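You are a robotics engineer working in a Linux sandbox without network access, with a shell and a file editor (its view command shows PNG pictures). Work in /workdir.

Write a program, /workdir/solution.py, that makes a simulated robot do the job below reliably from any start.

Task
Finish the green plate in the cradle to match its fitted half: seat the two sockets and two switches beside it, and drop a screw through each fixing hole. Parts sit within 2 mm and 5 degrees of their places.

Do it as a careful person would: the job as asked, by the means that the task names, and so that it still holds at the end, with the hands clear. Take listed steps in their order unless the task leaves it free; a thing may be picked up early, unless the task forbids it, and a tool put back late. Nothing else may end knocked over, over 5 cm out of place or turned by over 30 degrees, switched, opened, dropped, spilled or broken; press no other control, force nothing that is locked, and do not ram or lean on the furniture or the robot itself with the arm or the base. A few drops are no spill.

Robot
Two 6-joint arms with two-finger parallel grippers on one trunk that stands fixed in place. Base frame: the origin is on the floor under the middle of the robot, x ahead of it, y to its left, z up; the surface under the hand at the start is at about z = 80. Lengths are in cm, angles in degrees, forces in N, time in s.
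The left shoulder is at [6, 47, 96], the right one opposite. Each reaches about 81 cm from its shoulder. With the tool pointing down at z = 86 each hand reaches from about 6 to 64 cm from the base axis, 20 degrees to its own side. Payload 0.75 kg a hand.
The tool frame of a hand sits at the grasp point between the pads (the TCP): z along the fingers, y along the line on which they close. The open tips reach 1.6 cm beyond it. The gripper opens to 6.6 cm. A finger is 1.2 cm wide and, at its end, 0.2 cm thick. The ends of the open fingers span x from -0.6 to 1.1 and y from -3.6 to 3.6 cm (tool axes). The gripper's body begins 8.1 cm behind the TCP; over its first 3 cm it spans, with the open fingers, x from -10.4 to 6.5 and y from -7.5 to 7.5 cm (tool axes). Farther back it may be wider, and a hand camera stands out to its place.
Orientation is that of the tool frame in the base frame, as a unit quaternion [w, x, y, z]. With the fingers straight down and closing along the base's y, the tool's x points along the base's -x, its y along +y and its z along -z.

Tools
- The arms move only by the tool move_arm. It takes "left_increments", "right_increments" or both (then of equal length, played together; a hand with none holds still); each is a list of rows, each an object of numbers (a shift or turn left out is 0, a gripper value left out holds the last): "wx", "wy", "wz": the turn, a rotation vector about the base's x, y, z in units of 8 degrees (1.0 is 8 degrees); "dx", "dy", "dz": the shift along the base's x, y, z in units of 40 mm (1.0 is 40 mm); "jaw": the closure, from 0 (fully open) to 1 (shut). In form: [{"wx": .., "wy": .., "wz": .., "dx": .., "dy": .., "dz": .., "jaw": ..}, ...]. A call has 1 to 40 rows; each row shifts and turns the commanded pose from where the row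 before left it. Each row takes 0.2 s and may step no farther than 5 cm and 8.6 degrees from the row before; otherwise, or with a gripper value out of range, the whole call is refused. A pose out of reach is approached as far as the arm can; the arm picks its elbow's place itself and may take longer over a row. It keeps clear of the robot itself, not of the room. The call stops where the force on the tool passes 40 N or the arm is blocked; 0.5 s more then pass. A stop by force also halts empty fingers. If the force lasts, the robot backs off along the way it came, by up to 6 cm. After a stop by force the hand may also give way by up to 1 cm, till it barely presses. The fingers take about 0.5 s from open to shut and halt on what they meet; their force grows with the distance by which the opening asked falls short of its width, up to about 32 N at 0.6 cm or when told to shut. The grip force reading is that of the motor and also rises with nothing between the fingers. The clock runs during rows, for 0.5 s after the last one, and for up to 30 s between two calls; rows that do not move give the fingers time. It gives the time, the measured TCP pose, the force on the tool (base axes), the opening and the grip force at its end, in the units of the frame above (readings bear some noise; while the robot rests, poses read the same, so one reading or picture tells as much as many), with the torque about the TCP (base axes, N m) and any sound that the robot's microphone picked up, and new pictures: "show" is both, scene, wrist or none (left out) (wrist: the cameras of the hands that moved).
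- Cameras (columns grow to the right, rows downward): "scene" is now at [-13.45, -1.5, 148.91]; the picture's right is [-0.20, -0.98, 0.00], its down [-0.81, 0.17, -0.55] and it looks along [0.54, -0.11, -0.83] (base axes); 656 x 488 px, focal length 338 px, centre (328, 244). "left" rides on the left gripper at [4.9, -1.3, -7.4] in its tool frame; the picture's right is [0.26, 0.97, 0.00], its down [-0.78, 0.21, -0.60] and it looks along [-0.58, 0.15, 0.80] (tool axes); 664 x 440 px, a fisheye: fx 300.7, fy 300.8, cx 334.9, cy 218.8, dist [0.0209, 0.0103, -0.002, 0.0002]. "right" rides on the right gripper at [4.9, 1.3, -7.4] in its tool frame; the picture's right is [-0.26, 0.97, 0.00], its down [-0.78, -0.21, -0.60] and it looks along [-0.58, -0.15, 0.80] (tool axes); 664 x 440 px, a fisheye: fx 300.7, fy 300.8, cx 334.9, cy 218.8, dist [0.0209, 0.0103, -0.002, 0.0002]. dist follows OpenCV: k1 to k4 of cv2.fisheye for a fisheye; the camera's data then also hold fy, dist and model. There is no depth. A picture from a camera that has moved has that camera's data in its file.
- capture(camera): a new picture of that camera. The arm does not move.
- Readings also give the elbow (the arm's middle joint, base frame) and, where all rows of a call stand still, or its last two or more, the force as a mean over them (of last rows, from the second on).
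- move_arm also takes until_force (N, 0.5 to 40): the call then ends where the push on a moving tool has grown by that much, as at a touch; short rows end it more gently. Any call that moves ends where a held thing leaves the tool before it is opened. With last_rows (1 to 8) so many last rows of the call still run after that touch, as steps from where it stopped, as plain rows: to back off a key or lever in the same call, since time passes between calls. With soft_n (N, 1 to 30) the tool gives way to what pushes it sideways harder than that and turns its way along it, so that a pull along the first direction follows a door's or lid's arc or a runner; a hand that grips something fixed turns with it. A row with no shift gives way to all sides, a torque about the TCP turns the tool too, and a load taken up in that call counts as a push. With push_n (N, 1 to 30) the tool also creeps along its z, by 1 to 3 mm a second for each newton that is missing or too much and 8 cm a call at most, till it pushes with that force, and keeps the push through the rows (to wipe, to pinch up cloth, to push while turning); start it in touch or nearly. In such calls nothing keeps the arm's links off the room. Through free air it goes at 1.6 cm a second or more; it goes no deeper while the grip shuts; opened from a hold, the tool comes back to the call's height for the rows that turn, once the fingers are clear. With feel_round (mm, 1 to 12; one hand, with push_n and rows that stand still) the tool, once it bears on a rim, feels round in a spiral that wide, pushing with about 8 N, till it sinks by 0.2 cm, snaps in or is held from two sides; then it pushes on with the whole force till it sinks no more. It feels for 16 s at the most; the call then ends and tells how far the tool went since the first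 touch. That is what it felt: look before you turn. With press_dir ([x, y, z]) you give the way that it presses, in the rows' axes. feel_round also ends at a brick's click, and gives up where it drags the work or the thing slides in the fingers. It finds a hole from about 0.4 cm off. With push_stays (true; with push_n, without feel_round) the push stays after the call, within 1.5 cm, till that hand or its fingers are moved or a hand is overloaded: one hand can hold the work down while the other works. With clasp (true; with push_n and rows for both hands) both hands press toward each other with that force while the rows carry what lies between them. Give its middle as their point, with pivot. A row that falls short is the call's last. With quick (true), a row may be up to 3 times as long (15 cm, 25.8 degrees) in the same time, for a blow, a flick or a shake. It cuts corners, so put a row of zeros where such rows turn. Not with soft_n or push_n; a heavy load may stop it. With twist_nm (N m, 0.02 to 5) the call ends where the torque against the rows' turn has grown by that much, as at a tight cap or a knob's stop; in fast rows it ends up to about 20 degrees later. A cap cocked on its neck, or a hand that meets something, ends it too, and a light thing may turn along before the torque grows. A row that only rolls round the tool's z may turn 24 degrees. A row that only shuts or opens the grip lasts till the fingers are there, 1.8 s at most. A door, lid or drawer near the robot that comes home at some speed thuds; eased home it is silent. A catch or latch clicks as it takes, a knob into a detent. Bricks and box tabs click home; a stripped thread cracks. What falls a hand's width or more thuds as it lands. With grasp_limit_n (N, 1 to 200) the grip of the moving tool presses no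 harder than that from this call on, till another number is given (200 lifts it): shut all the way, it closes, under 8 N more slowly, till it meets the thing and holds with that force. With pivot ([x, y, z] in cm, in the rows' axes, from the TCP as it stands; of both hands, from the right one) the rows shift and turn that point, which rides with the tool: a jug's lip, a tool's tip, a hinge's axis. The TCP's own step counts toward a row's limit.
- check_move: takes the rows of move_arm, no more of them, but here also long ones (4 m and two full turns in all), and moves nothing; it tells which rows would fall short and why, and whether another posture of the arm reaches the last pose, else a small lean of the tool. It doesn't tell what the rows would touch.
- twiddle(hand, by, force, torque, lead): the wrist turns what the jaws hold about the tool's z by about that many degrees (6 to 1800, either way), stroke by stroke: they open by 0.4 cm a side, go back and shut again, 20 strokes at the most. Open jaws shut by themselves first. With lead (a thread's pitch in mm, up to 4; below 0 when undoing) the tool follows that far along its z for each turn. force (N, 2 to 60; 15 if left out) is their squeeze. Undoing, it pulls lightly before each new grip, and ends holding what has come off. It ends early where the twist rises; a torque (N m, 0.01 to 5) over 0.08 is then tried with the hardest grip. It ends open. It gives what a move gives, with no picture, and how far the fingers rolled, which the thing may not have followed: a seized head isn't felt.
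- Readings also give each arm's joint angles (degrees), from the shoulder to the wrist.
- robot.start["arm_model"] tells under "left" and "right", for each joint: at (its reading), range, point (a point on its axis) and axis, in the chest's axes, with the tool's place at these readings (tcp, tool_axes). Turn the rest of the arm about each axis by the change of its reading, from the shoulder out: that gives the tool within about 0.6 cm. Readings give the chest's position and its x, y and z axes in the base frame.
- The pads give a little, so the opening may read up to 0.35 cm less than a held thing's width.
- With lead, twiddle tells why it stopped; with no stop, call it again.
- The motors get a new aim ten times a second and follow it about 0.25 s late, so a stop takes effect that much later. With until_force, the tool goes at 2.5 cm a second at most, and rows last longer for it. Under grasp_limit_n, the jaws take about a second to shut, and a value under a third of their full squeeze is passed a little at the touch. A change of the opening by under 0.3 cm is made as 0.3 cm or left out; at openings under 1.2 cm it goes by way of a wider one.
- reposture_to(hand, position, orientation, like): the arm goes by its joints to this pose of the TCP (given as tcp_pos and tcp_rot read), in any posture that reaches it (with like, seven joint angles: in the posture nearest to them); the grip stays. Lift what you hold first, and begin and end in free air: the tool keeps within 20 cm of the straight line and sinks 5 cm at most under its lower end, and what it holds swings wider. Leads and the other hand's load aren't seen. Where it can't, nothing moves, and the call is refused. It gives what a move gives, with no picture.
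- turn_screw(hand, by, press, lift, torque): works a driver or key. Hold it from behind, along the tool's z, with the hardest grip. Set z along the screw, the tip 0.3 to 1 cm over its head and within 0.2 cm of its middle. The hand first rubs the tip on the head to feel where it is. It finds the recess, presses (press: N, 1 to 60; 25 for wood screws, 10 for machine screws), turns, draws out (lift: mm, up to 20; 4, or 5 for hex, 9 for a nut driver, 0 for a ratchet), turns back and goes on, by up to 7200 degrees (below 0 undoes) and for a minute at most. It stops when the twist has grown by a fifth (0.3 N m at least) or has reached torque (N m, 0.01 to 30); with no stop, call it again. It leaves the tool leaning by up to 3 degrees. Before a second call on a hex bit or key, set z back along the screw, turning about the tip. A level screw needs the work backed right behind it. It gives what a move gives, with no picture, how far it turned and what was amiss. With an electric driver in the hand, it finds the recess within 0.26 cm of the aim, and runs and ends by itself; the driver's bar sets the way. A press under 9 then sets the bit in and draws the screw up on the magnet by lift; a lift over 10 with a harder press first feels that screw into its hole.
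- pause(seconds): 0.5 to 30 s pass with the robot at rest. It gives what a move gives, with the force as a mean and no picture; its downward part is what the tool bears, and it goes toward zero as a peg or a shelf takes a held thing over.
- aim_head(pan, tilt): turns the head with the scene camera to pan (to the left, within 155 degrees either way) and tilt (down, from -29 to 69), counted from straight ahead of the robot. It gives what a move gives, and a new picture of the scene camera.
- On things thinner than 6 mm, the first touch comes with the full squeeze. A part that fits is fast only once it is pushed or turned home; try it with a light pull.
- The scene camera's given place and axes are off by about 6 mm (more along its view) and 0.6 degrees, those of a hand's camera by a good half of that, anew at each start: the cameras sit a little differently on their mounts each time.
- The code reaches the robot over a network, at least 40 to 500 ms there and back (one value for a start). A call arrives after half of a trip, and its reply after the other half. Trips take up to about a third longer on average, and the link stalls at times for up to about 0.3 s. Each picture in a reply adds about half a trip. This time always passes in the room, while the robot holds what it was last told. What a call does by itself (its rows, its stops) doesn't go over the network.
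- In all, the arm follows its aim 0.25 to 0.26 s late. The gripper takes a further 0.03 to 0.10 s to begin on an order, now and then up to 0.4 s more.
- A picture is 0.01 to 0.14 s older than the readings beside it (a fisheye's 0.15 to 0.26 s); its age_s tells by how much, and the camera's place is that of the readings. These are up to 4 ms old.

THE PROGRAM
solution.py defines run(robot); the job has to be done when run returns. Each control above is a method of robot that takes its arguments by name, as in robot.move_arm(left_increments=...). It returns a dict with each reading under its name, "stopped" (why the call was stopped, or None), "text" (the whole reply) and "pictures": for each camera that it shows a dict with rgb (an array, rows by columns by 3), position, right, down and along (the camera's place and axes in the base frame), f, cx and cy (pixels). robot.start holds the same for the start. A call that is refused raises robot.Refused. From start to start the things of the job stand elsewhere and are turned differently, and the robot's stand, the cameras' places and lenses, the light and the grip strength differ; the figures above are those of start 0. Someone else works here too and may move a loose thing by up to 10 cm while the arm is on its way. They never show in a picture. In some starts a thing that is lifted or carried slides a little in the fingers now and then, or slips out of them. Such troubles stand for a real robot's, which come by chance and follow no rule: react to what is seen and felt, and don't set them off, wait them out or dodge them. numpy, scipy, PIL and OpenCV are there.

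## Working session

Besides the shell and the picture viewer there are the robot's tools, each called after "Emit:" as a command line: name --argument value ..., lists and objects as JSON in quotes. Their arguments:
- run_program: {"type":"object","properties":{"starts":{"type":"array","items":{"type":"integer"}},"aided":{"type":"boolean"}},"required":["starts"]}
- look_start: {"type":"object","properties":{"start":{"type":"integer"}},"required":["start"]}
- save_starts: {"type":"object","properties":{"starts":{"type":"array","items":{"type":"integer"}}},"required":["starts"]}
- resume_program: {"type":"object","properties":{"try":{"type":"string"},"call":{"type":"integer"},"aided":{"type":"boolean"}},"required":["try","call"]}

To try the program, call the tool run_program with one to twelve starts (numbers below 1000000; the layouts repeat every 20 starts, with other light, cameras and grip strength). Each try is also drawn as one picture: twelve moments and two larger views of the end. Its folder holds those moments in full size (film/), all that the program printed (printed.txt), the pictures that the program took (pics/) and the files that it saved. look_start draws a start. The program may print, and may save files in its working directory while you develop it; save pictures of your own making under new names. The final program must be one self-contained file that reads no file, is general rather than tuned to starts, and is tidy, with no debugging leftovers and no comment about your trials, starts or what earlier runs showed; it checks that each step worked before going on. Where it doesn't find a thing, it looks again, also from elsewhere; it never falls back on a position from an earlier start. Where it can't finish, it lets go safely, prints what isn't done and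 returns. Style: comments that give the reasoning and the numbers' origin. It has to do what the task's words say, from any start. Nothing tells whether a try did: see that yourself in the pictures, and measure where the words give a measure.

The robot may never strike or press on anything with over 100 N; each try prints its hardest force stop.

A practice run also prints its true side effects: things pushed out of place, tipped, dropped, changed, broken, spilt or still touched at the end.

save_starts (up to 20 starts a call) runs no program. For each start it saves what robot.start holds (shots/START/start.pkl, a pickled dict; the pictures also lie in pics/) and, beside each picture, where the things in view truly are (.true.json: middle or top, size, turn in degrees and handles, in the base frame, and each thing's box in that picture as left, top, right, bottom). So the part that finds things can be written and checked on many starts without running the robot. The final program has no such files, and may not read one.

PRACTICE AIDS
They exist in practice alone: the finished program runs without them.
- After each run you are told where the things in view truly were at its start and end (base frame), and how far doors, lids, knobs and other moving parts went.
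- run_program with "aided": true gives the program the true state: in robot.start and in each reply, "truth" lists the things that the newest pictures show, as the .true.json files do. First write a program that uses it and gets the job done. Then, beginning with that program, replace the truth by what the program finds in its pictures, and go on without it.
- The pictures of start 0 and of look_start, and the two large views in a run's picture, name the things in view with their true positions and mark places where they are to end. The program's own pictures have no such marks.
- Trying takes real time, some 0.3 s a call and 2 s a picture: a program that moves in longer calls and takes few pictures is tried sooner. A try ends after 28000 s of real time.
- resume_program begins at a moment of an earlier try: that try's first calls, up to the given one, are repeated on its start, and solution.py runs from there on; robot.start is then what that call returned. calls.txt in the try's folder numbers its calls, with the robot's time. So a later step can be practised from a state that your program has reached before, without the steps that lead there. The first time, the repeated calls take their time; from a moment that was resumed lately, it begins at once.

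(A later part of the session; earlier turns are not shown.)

Emit:
run_program --starts '[103,116,107,125,126,128,129,133]' --aided true

```text
start 103: the program ran to its end; ended at 1149 s after 472 calls; force stops 0; side effects: none; picture: runs/029_start103/film.png
truly, at the start (base frame, cm): six amp socket middle [65.1, -10.7, 81.0], turned -55.0 degrees; piano switch middle [38.6, 5.7, 81.2], turned 29.0 degrees; piano switch middle [46.7, 9.6, 81.2], turned 167.0 degrees; six amp socket middle [46.6, -1.6, 81.0], turned -100.0 degrees; half-fitted plate middle [47.8, -25.0, 82.4], turned -90.0 degrees
truly, at the end (base frame, cm): six amp socket middle [47.8, -36.7, 82.3], turned -90.0 degrees; fixing screw middle [39.0, -52.6, 80.9], turned -162.0 degrees; piano switch middle [47.8, -30.9, 82.5], turned -91.0 degrees; fixing screw middle [50.7, -55.6, 80.9], turned 40.0 degrees; fixing screw middle [50.9, -48.7, 80.9], turned 53.0 degrees; piano switch middle [47.8, -33.2, 82.5], turned -90.0 degrees; fixing screw middle [48.3, -47.1, 80.9], turned -113.0 degrees; fixing screw middle [46.3, -50.1, 81.7], turned -90.0 degrees; six amp socket middle [47.8, -27.4, 82.3], turned -90.0 degrees; fixing screw middle [56.4, -54.7, 80.9], turned -150.0 degrees; half-fitted plate middle [47.8, -25.1, 82.4], turned -90.0 degrees; cover plate middle [66.8, -43.4, 80.1], turned 164.0 degrees; upturned back box middle [85.1, -12.7, 82.3], turned -143.0 degrees; fan regulator knob middle [89.5, -19.7, 86.4], turned to 0.0 degrees (shut 0.0, open 240.0); cover plate middle [83.5, -48.2, 84.7], turned -127.0 degrees; narrow varnished back box middle [83.5, -48.2, 82.3], turned -127.0 degrees
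truly, parts that move: fan regulator knob turns from 0 (shut) to 240 (open) degrees: 0 at the start, 0 to 0 on the way, 0 at the end; red fan regulator board second rocker turns from -8 (shut) to 8 (open) degrees: -8 at the start, -8 to -8 on the way, -8 at the end; blue switchboard second rocker turns from -8 (shut) to 8 (open) degrees: -8 at the start, -8 to -8 on the way, -8 at the end; red switchboard second rocker turns from -8 (shut) to 8 (open) degrees: 8 at the start, 8 to 8 on the way, 8 at the end; red fan regulator board first rocker turns from -8 (shut) to 8 (open) degrees: -8 at the start, -8 to -8 on the way, -8 at the end
52 DROP socket None
130 the socket is not where it was seen
183 DROP switch (array([1.2, 2.3, 1.4]), 70)
235 the switch has slipped out
348 DROP socket (array([ 7. , 19.4, -1.8]), 0)
402 DROP switch (array([-4.3, 34.4, -1.9]), 70)
VERDICT (8, [(2.3, -2.33, []), (-2.3, -2.33, [])])

start 116: the program ran to its end; ended at 854 s after 358 calls; force stops 0; side effects: none; picture: runs/029_start116/film.png
truly, at the start (base frame, cm): six amp socket middle [33.7, 12.9, 81.0], turned 68.0 degrees; fixing screw middle [28.4, -25.0, 80.9], turned 2.0 degrees; fixing screw middle [33.3, -35.1, 81.7], turned -90.0 degrees; piano switch middle [27.6, 19.8, 81.2], turned -109.0 degrees; fixing screw middle [25.6, -39.1, 80.9], turned 81.0 degrees; fixing screw middle [26.7, -47.3, 80.9], turned -38.0 degrees; piano switch middle [44.7, 22.5, 81.2], turned -49.0 degrees; fixing screw middle [36.3, -32.3, 81.7], turned -90.0 degrees; six amp socket middle [26.5, 3.4, 81.0], turned 94.0 degrees; fixing screw middle [44.4, -30.5, 80.9], turned 175.0 degrees; fixing screw middle [40.1, -29.6, 80.9], turned -134.0 degrees; half-fitted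 plate middle [37.8, -10.0, 82.4], turned -90.0 degrees
truly, at the end (base frame, cm): six amp socket middle [37.8, -21.6, 82.3], turned -90.0 degrees; fixing screw middle [28.4, -25.0, 80.9], turned 2.0 degrees; fixing screw middle [33.3, -35.1, 81.7], turned -90.0 degrees; piano switch middle [37.8, -15.8, 82.5], turned -91.0 degrees; fixing screw middle [26.7, -47.3, 80.9], turned -38.0 degrees; piano switch middle [37.8, -18.1, 82.5], turned -90.0 degrees; fixing screw middle [36.3, -32.3, 81.7], turned -90.0 degrees; fixing screw middle [43.5, -27.9, 80.9], turned -152.0 degrees; six amp socket middle [37.9, -12.3, 82.3], turned -90.0 degrees; fixing screw middle [44.4, -30.5, 80.9], turned 175.0 degrees; fixing screw middle [40.1, -29.6, 80.9], turned -134.0 degrees; half-fitted plate middle [37.8, -10.0, 82.4], turned -90.0 degrees; cover plate middle [56.8, -28.4, 80.1], turned 164.0 degrees; upturned back box middle [75.1, 2.3, 82.3], turned -143.0 degrees; fan regulator knob middle [79.5, -4.7, 86.4], turned to 0.0 degrees (shut 0.0, open 240.0); fan regulator board middle [79.5, -4.7, 82.7], turned -143.0 degrees
truly, parts that move: fan regulator knob turns from 0 (shut) to 240 (open) degrees: 0 at the start, 0 to 0 on the way, 0 at the end; red fan regulator board second rocker turns from -8 (shut) to 8 (open) degrees: -8 at the start, -8 to -8 on the way, -8 at the end; red fan regulator board first rocker turns from -8 (shut) to 8 (open) degrees: -8 at the start, -8 to -8 on the way, -8 at the end
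49 DROP socket (array([-0.5,  0.8,  1.6]), 0)
132 DROP socket (array([ 0.7, -1.1,  1.5]), 0)
237 DROP switch (array([-10.9,  11.7,  -1.6]), 0)
292 DROP switch (array([ 6.9, 27.9, -1.6]), 0)
VERDICT (8, [(2.3, -2.33, []), (-2.3, -2.33, [])])

start 107: the program ran to its end; ended at 1124 s after 480 calls; force stops 0; side effects: none; picture: runs/029_start107/film.png
truly, at the start (base frame, cm): six amp socket middle [54.6, -22.5, 81.0], turned 35.0 degrees; piano switch middle [41.6, -1.3, 81.2], turned -66.0 degrees; piano switch middle [51.0, -8.0, 81.2], turned -166.0 degrees; six amp socket middle [30.7, -15.6, 81.0], turned -83.0 degrees; half-fitted plate middle [42.8, -30.0, 82.4], turned -90.0 degrees
truly, at the end (base frame, cm): six amp socket middle [42.7, -41.7, 82.3], turned -90.0 degrees; fixing screw middle [37.1, -45.9, 80.2], turned -52.0 degrees; fixing screw middle [32.1, -48.8, 80.9], turned 6.0 degrees; piano switch middle [42.7, -35.9, 82.5], turned 90.0 degrees; piano switch middle [42.7, -38.1, 82.5], turned -90.0 degrees; fixing screw middle [41.3, -52.3, 81.7], turned -90.0 degrees; fixing screw middle [41.3, -55.1, 81.7], turned -90.0 degrees; six amp socket middle [42.7, -32.3, 82.3], turned -91.0 degrees; half-fitted plate middle [42.8, -30.0, 82.4], turned -90.0 degrees; cover plate middle [61.8, -48.4, 80.1], turned 164.0 degrees; upturned back box middle [80.1, -17.6, 82.3], turned -143.0 degrees; fan regulator knob middle [84.5, -24.7, 86.4], turned to 0.0 degrees (shut 0.0, open 240.0); cover plate middle [78.5, -53.2, 84.7], turned -127.0 degrees; fan regulator board middle [84.5, -24.7, 82.7], turned -143.0 degrees; narrow varnished back box middle [78.5, -53.2, 82.3], turned -127.0 degrees; red fan regulator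 board second rocker middle [87.6, -22.3, 85.4], turned to -8.0 degrees (shut -8.0, open 8.0)
truly, parts that move: fan regulator knob turns from 0 (shut) to 240 (open) degrees: 0 at the start, 0 to 0 on the way, 0 at the end; red fan regulator board second rocker turns from -8 (shut) to 8 (open) degrees: -8 at the start, -8 to -8 on the way, -8 at the end; red fan regulator board first rocker turns from -8 (shut) to 8 (open) degrees: -8 at the start, -8 to -8 on the way, -8 at the end
45 DROP socket (array([-5.8,  3.1, -1.2]), 23)
134 DROP socket (array([ 5.9, -3.4, -1.2]), 17)
226 DROP switch (array([ 6.8,  1.2, -1.7]), 65)
250 the fingers missed the switch
273 the fingers missed the switch
296 the fingers missed the switch
377 DROP switch (array([10.8, 15.7, -1.6]), 180)
VERDICT (8, [(2.3, -2.33, []), (-2.3, -2.33, [])])

start 125: the program ran to its end; ended at 890 s after 356 calls; force stops 0; side effects: none; picture: runs/029_start125/film.png
truly, at the start (base frame, cm): six amp socket middle [49.9, -12.6, 81.0], turned -56.0 degrees; fixing screw middle [24.8, -36.9, 80.9], turned 179.0 degrees; fixing screw middle [24.4, -51.4, 80.9], turned 131.0 degrees; piano switch middle [29.9, 9.8, 81.2], turned -72.0 degrees; fixing screw middle [31.4, -59.4, 80.9], turned 154.0 degrees; piano switch middle [55.7, -4.5, 81.2], turned 113.0 degrees; six amp socket middle [38.6, 1.1, 81.0], turned 149.0 degrees; fixing screw middle [28.9, -51.8, 80.9], turned 42.0 degrees; half-fitted plate middle [37.8, -25.0, 82.4], turned -90.0 degrees; cover plate middle [56.8, -43.4, 80.1], turned 164.0 degrees
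truly, at the end (base frame, cm): six amp socket middle [37.7, -27.3, 82.3], turned -90.0 degrees; piano switch middle [37.8, -33.1, 82.5], turned -90.0 degrees; piano switch middle [37.8, -30.8, 82.5], turned 90.0 degrees; fixing screw middle [36.3, -47.3, 81.7], turned -90.0 degrees; fixing screw middle [36.3, -50.1, 81.7], turned -90.0 degrees; six amp socket middle [37.8, -36.6, 82.3], turned -90.0 degrees; half-fitted plate middle [37.8, -25.0, 82.4], turned -90.0 degrees; cover plate middle [56.8, -43.4, 80.1], turned 164.0 degrees; upturned back box middle [75.1, -12.7, 82.3], turned -143.0 degrees; fan regulator knob middle [79.5, -19.7, 86.4], turned to 0.0 degrees (shut 0.0, open 240.0); cover plate middle [73.5, -48.2, 84.7], turned -127.0 degrees; narrow varnished back box middle [73.5, -48.2, 82.3], turned -127.0 degrees; fan regulator board middle [79.5, -19.7, 82.7], turned -143.0 degrees
truly, parts that move: fan regulator knob turns from 0 (shut) to 240 (open) degrees: 0 at the start, 0 to 0 on the way, 0 at the end; red fan regulator board second rocker turns from -8 (shut) to 8 (open) degrees: -8 at the start, -8 to -8 on the way, -8 at the end; red fan regulator board first rocker turns from -8 (shut) to 8 (open) degrees: -8 at the start, -8 to -8 on the way, -8 at the end; blue switchboard second rocker turns from -8 (shut) to 8 (open) degrees: -8 at the start, -8 to -8 on the way, -8 at the end
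52 DROP socket (array([11.7, 12.2, -1.8]), 0)
118 DROP socket (array([ 7.5, 21.1, -1.8]), 180)
139 the fingers missed the switch
191 DROP switch (array([ 0.4, -5.7, -0.3]), 0)
286 DROP socket None
VERDICT (8, [(2.3, -2.33, []), (-2.3, -2.33, [])])

start 126: the program ran to its end; ended at 936 s after 378 calls; force stops 0; side effects: none; picture: runs/029_start126/film.png
truly, at the start (base frame, cm): six amp socket middle [43.4, 0.3, 81.0], turned 60.0 degrees; fixing screw middle [22.2, -54.5, 80.9], turned -10.0 degrees; piano switch middle [33.3, 3.9, 81.2], turned -19.0 degrees; piano switch middle [42.8, 12.7, 81.2], turned -135.0 degrees; fixing screw middle [41.2, -46.5, 80.2], turned -169.0 degrees; six amp socket middle [25.9, -8.1, 81.0], turned 148.0 degrees; fixing screw middle [44.3, -48.2, 80.9], turned 151.0 degrees; half-fitted plate middle [37.8, -25.0, 82.4], turned -90.0 degrees
truly, at the end (base frame, cm): six amp socket middle [37.8, -36.7, 82.3], turned -90.0 degrees; piano switch middle [37.8, -30.9, 82.5], turned -89.0 degrees; fixing screw middle [33.3, -52.9, 81.7], turned -90.0 degrees; piano switch middle [37.8, -33.2, 82.5], turned -89.0 degrees; fixing screw middle [28.8, -39.6, 80.9], turned 111.0 degrees; fixing screw middle [41.2, -46.5, 80.2], turned -169.0 degrees; six amp socket middle [37.9, -27.4, 82.3], turned -90.0 degrees; fixing screw middle [44.3, -48.2, 80.9], turned 151.0 degrees; fixing screw middle [34.0, -44.0, 80.9], turned -96.0 degrees; half-fitted plate middle [37.8, -25.0, 82.4], turned -90.0 degrees; cover plate middle [56.8, -43.4, 80.1], turned 164.0 degrees; upturned back box middle [75.1, -12.7, 82.3], turned -143.0 degrees; fan regulator knob middle [79.5, -19.7, 86.4], turned to 0.0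 degrees (shut 0.0, open 240.0); fan regulator board middle [79.5, -19.7, 82.7], turned -143.0 degrees; cover plate middle [73.5, -48.2, 84.7], turned -127.0 degrees; narrow varnished back box middle [73.5, -48.2, 82.3], turned -127.0 degrees
truly, parts that move: fan regulator knob turns from 0 (shut) to 240 (open) degrees: 0 at the start, 0 to 0 on the way, 0 at the end; red fan regulator board second rocker turns from -8 (shut) to 8 (open) degrees: -8 at the start, -8 to -8 on the way, -8 at the end; red fan regulator board first rocker turns from -8 (shut) to 8 (open) degrees: -8 at the start, -8 to -8 on the way, -8 at the end
47 DROP socket (array([-2.9,  3.3,  1.6]), 0)
131 DROP switch (array([-5.7, 19.7, -1.9]), 70)
214 DROP socket (array([-0.1, -2.3, -0.6]), 0)
280 DROP switch (array([-4.2, 20.3, -1.9]), 70)
VERDICT (8, [(2.3, -2.33, []), (-2.3, -2.33, [])])

start 128: the program ran to its end; ended at 1228 s after 468 calls; force stops 0; side effects: none; picture: runs/029_start128/film.png
truly, at the start (base frame, cm): six amp socket middle [57.1, 12.3, 81.0], turned -141.0 degrees; fixing screw middle [35.5, -27.3, 80.9], turned -168.0 degrees; fixing screw middle [43.3, -35.1, 81.7], turned -90.0 degrees; piano switch middle [42.2, 24.8, 81.2], turned 60.0 degrees; fixing screw middle [39.0, -49.8, 80.9], turned -166.0 degrees; fixing screw middle [36.2, -46.1, 80.9], turned -93.0 degrees; piano switch middle [67.6, 14.5, 81.2], turned -38.0 degrees; six amp socket middle [43.7, 13.2, 81.0], turned 84.0 degrees; half-fitted plate middle [47.8, -10.0, 82.4], turned -90.0 degrees
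truly, at the end (base frame, cm): six amp socket middle [47.8, -21.6, 82.3], turned -91.0 degrees; piano switch middle [47.8, -15.9, 82.5], turned -90.0 degrees; piano switch middle [47.8, -18.2, 82.5], turned 90.0 degrees; six amp socket middle [47.8, -12.3, 82.3], turned -90.0 degrees; half-fitted plate middle [47.8, -10.0, 82.4], turned -90.0 degrees; cover plate middle [66.8, -28.4, 80.1], turned 164.0 degrees; upturned back box middle [85.1, 2.3, 82.3], turned -143.0 degrees; cover plate middle [83.5, -33.2, 84.7], turned -127.0 degrees; narrow varnished back box middle [83.5, -33.2, 82.3], turned -127.0 degrees; fan regulator knob middle [89.5, -4.7, 86.4], turned to 0.0 degrees (shut 0.0, open 240.0); fan regulator board middle [89.5, -4.7, 82.7], turned -143.0 degrees; red fan regulator board second rocker middle [92.6, -2.4, 85.4], turned to -8.0 degrees (shut -8.0, open 8.0)
truly, parts that move: fan regulator knob turns from 0 (shut) to 240 (open) degrees: 0 at the start, 0 to 0 on the way, 0 at the end; red fan regulator board second rocker turns from -8 (shut) to 8 (open) degrees: -8 at the start, -8 to -8 on the way, -8 at the end; red fan regulator board first rocker turns from -8 (shut) to 8 (open) degrees: -8 at the start, -8 to -8 on the way, -8 at the end
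51 DROP socket (array([-8.3, 20.4, -1. ]), 65)
77 the fingers missed the socket
134 the left arm stopped in row 7 (left hand): the held thing left the tool
198 DROP socket (array([-12.6,  11.7,  -1.8]), 0)
223 the fingers missed the socket
281 DROP switch (array([-6.4, 27.8, -1.9]), 70)
368 DROP switch (array([ 0.5, 10.6,  1.7]), 0)
VERDICT (8, [(2.3, -2.33, []), (-2.3, -2.33, [])])

start 129: the program ran to its end; ended at 1176 s after 509 calls; force stops 0; side effects: none; picture: runs/029_start129/film.png
truly, at the start (base frame, cm): six amp socket middle [48.6, -3.4, 81.0], turned -93.0 degrees; fixing screw middle [27.2, -33.8, 80.9], turned -66.0 degrees; piano switch middle [29.9, 7.4, 81.2], turned 49.0 degrees; fixing screw middle [26.7, -41.4, 80.9], turned -128.0 degrees; fixing screw middle [27.5, -48.1, 80.9], turned -28.0 degrees; piano switch middle [45.9, 10.6, 81.2], turned -105.0 degrees; six amp socket middle [39.1, 4.1, 81.0], turned -179.0 degrees; half-fitted plate middle [37.8, -20.0, 82.4], turned -90.0 degrees; cover plate middle [56.8, -38.4, 80.1], turned 164.0 degrees
truly, at the end (base frame, cm): six amp socket middle [37.8, -22.4, 82.3], turned -90.0 degrees; fixing screw middle [46.1, -25.7, 80.9], turned -83.0 degrees; fixing screw middle [27.2, -33.8, 80.9], turned -66.0 degrees; piano switch middle [37.8, -25.9, 82.5], turned 90.0 degrees; piano switch middle [37.9, -28.1, 82.5], turned 90.0 degrees; fixing screw middle [36.3, -45.1, 81.7], turned -90.0 degrees; six amp socket middle [37.8, -31.7, 82.3], turned -90.0 degrees; fixing screw middle [42.8, -49.9, 80.9], turned 159.0 degrees; fixing screw middle [33.6, -56.8, 80.9], turned 9.0 degrees; half-fitted plate middle [37.8, -20.0, 82.4], turned -90.0 degrees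; cover plate middle [56.8, -38.4, 80.1], turned 164.0 degrees; upturned back box middle [75.1, -7.7, 82.3], turned -143.0 degrees; fan regulator knob middle [79.5, -14.7, 86.4], turned to 0.0 degrees (shut 0.0, open 240.0); cover plate middle [73.5, -43.2, 84.7], turned -127.0 degrees; fan regulator board middle [79.5, -14.7, 82.7], turned -143.0 degrees; narrow varnished back box middle [73.5, -43.2, 82.3], turned -127.0 degrees
truly, parts that move: fan regulator knob turns from 0 (shut) to 240 (open) degrees: 0 at the start, 0 to 0 on the way, 0 at the end; red fan regulator board second rocker turns from -8 (shut) to 8 (open) degrees: -8 at the start, -8 to -8 on the way, -8 at the end; red fan regulator board first rocker turns from -8 (shut) to 8 (open) degrees: -8 at the start, -8 to -8 on the way, -8 at the end
49 DROP switch (array([-0.7, 14.7,  1.3]), 11)
138 DROP socket (array([ 8.1,  8.7, -1.8]), 0)
188 the right arm stopped in row 15 (right hand): the held thing left the tool
237 the socket has moved
256 the socket has moved
343 DROP socket None
457 DROP switch (array([-11.5,  25.1,  -1.6]), 0)
VERDICT (8, [(2.3, -2.33, []), (-2.3, -2.33, [])])

start 133: the program ran to its end; ended at 883 s after 359 calls; force stops 0; side effects: none; picture: runs/029_start133/film.png
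truly, at the start (base frame, cm): six amp socket middle [41.4, 2.2, 81.0], turned 91.0 degrees; fixing screw middle [34.7, -33.0, 80.9], turned -65.0 degrees; fixing screw middle [28.7, -35.0, 80.9], turned -32.0 degrees; piano switch middle [33.6, 11.3, 81.2], turned -57.0 degrees; fixing screw middle [30.6, -47.7, 80.9], turned -148.0 degrees; piano switch middle [56.9, 10.0, 81.2], turned -168.0 degrees; six amp socket middle [33.4, 2.4, 81.0], turned -38.0 degrees; fixing screw middle [33.9, -45.8, 80.9], turned 2.0 degrees; half-fitted plate middle [42.8, -20.0, 82.4], turned -90.0 degrees; cover plate middle [61.8, -38.4, 80.1], turned 164.0 degrees
truly, at the end (base frame, cm): six amp socket middle [42.7, -31.7, 82.3], turned -90.0 degrees; fixing screw middle [34.7, -33.0, 80.9], turned -65.0 degrees; piano switch middle [42.7, -25.9, 82.5], turned -90.0 degrees; piano switch middle [42.7, -28.1, 82.5], turned -90.0 degrees; fixing screw middle [41.3, -42.3, 81.7], turned -90.0 degrees; fixing screw middle [44.9, -46.0, 80.9], turned 124.0 degrees; six amp socket middle [42.8, -22.3, 82.3], turned -90.0 degrees; fixing screw middle [48.3, -54.3, 80.9], turned -135.0 degrees; half-fitted plate middle [42.8, -20.0, 82.4], turned -90.0 degrees; cover plate middle [61.8, -38.4, 80.1], turned 164.0 degrees; upturned back box middle [80.1, -7.6, 82.3], turned -143.0 degrees; fan regulator knob middle [84.5, -14.7, 86.4], turned to 0.0 degrees (shut 0.0, open 240.0); cover plate middle [78.5, -43.2, 84.7], turned -127.0 degrees; fan regulator board middle [84.5, -14.7, 82.7], turned -143.0 degrees; narrow varnished back box middle [78.5, -43.2, 82.3], turned -127.0 degrees
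truly, parts that move: fan regulator knob turns from 0 (shut) to 240 (open) degrees: 0 at the start, 0 to 0 on the way, 0 at the end; red fan regulator board second rocker turns from -8 (shut) to 8 (open) degrees: -8 at the start, -8 to -8 on the way, -8 at the end; red fan regulator board first rocker turns from -8 (shut) to 8 (open) degrees: -8 at the start, -8 to -8 on the way, -8 at the end
52 DROP socket (array([-4.7, 19.2, -1.5]), 9)
69 no arm can take the socket
139 DROP socket (array([ 0.9, -2.5, -0.5]), 0)
230 DROP switch (array([-7.9, 31.3, -1.6]), 0)
299 DROP switch (array([12. , 29.2, -1.9]), 70)
VERDICT (8, [(2.3, -2.33, []), (-2.3, -2.33, [])])
```

```bash
cd /workdir && ls && cat mk.py && wc -l src/*.py && cat dev/rec.py dev/t_full.py
```

```text
cal
dev
dl.py
e.py
e1.py
ed.py
held.py
hs.py
hs2.py
hs3.py
hs4.py
hv.py
lib.py
m.png
mk.py
mont.py
pics
r1.py
r2.py
rp.py
runs
sc.py
sc2.py
sc3.py
shots
solution.py
src
st
start0
sv.py
svl.py
t.py
t10.py
t11.py
t2.py
t3.py
t4.py
t5.py
t6.py
t7.py
t8.py
t9.py
tab.py
vp.py
# builds solution.py from src/ plus an optional dev tail
import glob,sys
s=''.join(open(f).read() for f in sorted(glob.glob('src/*.py')))
for f in sys.argv[1:]: s+='\n\n'+open(f).read()
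open('solution.py','w').write(s)
compile(s,'s','exec')
    12 src/a_head.py
   242 src/b_geom.py
   214 src/c_cloth.py
    87 src/d_edges.py
   230 src/e_models.py
    76 src/g_chain.py
   253 src/h_arm.py
   227 src/k_scene.py
   162 src/l_spot_parts.py
   362 src/m_parts.py
   151 src/p_spot_screws.py
   322 src/q_screws.py
    87 src/z_job.py
  2425 total
import pickle, time, traceback
np.set_printoptions(precision=3,suppress=True,linewidth=200)
class Recorder:
    def __init__(s,robot):
        s.r=robot;s.start=robot.start;s.Refused=robot.Refused;s.f=open('rec.pkl','wb');s.put('start',{},robot.start);s.truth=robot.start.get('truth',[]);s.n=0
    def put(s,name,kw,r):
        r=dict(r);r['pictures']={k:{**p,'rgb':cv2.imencode('.png',np.asarray(p['rgb'],np.uint8),[cv2.IMWRITE_PNG_COMPRESSION,1])[1]} for k,p in r.get('pictures',{}).items()}
        if s.f.tell()>3e7: s.f=open(f'rec_{s.n:04d}.pkl','wb')
        pickle.dump((name,kw,r),s.f);s.f.flush()
    def __getattr__(s,name):
        def f(**kw):
            r=getattr(s.r,name)(**kw);s.n+=1;s.put(name,kw,r);s.truth=r.get('truth',[]);return r
        return f
_run=run
def run(robot):
    if type(robot).__name__=='Replay': return main(robot)
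    R=Recorder(robot);t=time.process_time()
    try: main(R)
    except Exception: traceback.print_exc()
    finally:
        import resource
        print('cpu',round(time.process_time()-t),'MB',resource.getrusage(0).ru_maxrss>>10)
import builtins
_LOG=open('log.txt','w')
def print(*a,**k):
    builtins.print(*a,**k,file=_LOG,flush=True)
say=builtins.print
def checkpoint(job):
    global J;J=job
    R=J.place.robot
    print('=====',R.n,len(J.place.empty),len(J.screws.open))
    if CKPT and type(R).__name__=='Replay' and R.n in CKPT: dump((J.place,J),f'/workdir/st/{R.name}_{R.n}.pkl')
CKPT=globals().get('CKPT',())
def verdict(J):
    R=J.place.robot;W=J.place
    W.overview(apply(W.plate,-10*Y));T=list(R.truth)
    W.right.set_jaw(6.6);W.right.travel(W.lookout(W.right,apply(W.plate,-7*Y),15),W.HIGH);W.picture(W.right);T+=R.truth
    W.right.travel(W.lookout(W.right,apply(W.plate,(2,-2,0)),15),W.HIGH);W.picture(W.right);T+=R.truth
    pl=[t for t in T if t['name']=='half-fitted plate'][0];P=inv(pose(turn(Z,pl['yaw']+90),[*pl['centre'][:2],PLATE_TOP]))
    bad=[]
    for kind,y in SLOTS:
        ok=[t for t in T if kind in t['name'] and np.abs(apply(P,t['centre'])-(0,y,-.55 if kind=='socket' else -.37)).max()<.21 and t['tilt']<4 and abs((t['yaw']-pl['yaw']+90)%(360 if kind=='socket' else 180)-90)<5]
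        if not ok: bad.append((kind,y))
        for x in (FIXING,-FIXING):
            s=[apply(P,t['centre'])[2].round(2) for t in T if t['name']=='fixing screw' and np.abs(apply(P,t['centre'])[:2]-(x,y)).max()<.3]
            print('screw',kind,y,x,s)
            if not s or s[0]>-.1: bad.append((x,y,s[:1]))
    say('VERDICT','OK' if not bad else (len(bad),bad[:2]))
def main(robot):
    globals().get('_run',run)(robot)
    if robot.truth: verdict(J)
_look=Workplace.look;_LK=open('looks.pkl','wb')
def _logged(self,arm):
    v=_look(self,arm)
    pickle.dump(dict(n=self.robot.n,side=arm.side,T=v.T,opening=v.opening,mount=arm.mount,plate=self.plate,block=self.block,located=v.located,open=list(J.screws.open),empty=list(self.empty),holds=arm.holds is not None),_LK);_LK.flush()
    return v
Workplace.look=_logged
```

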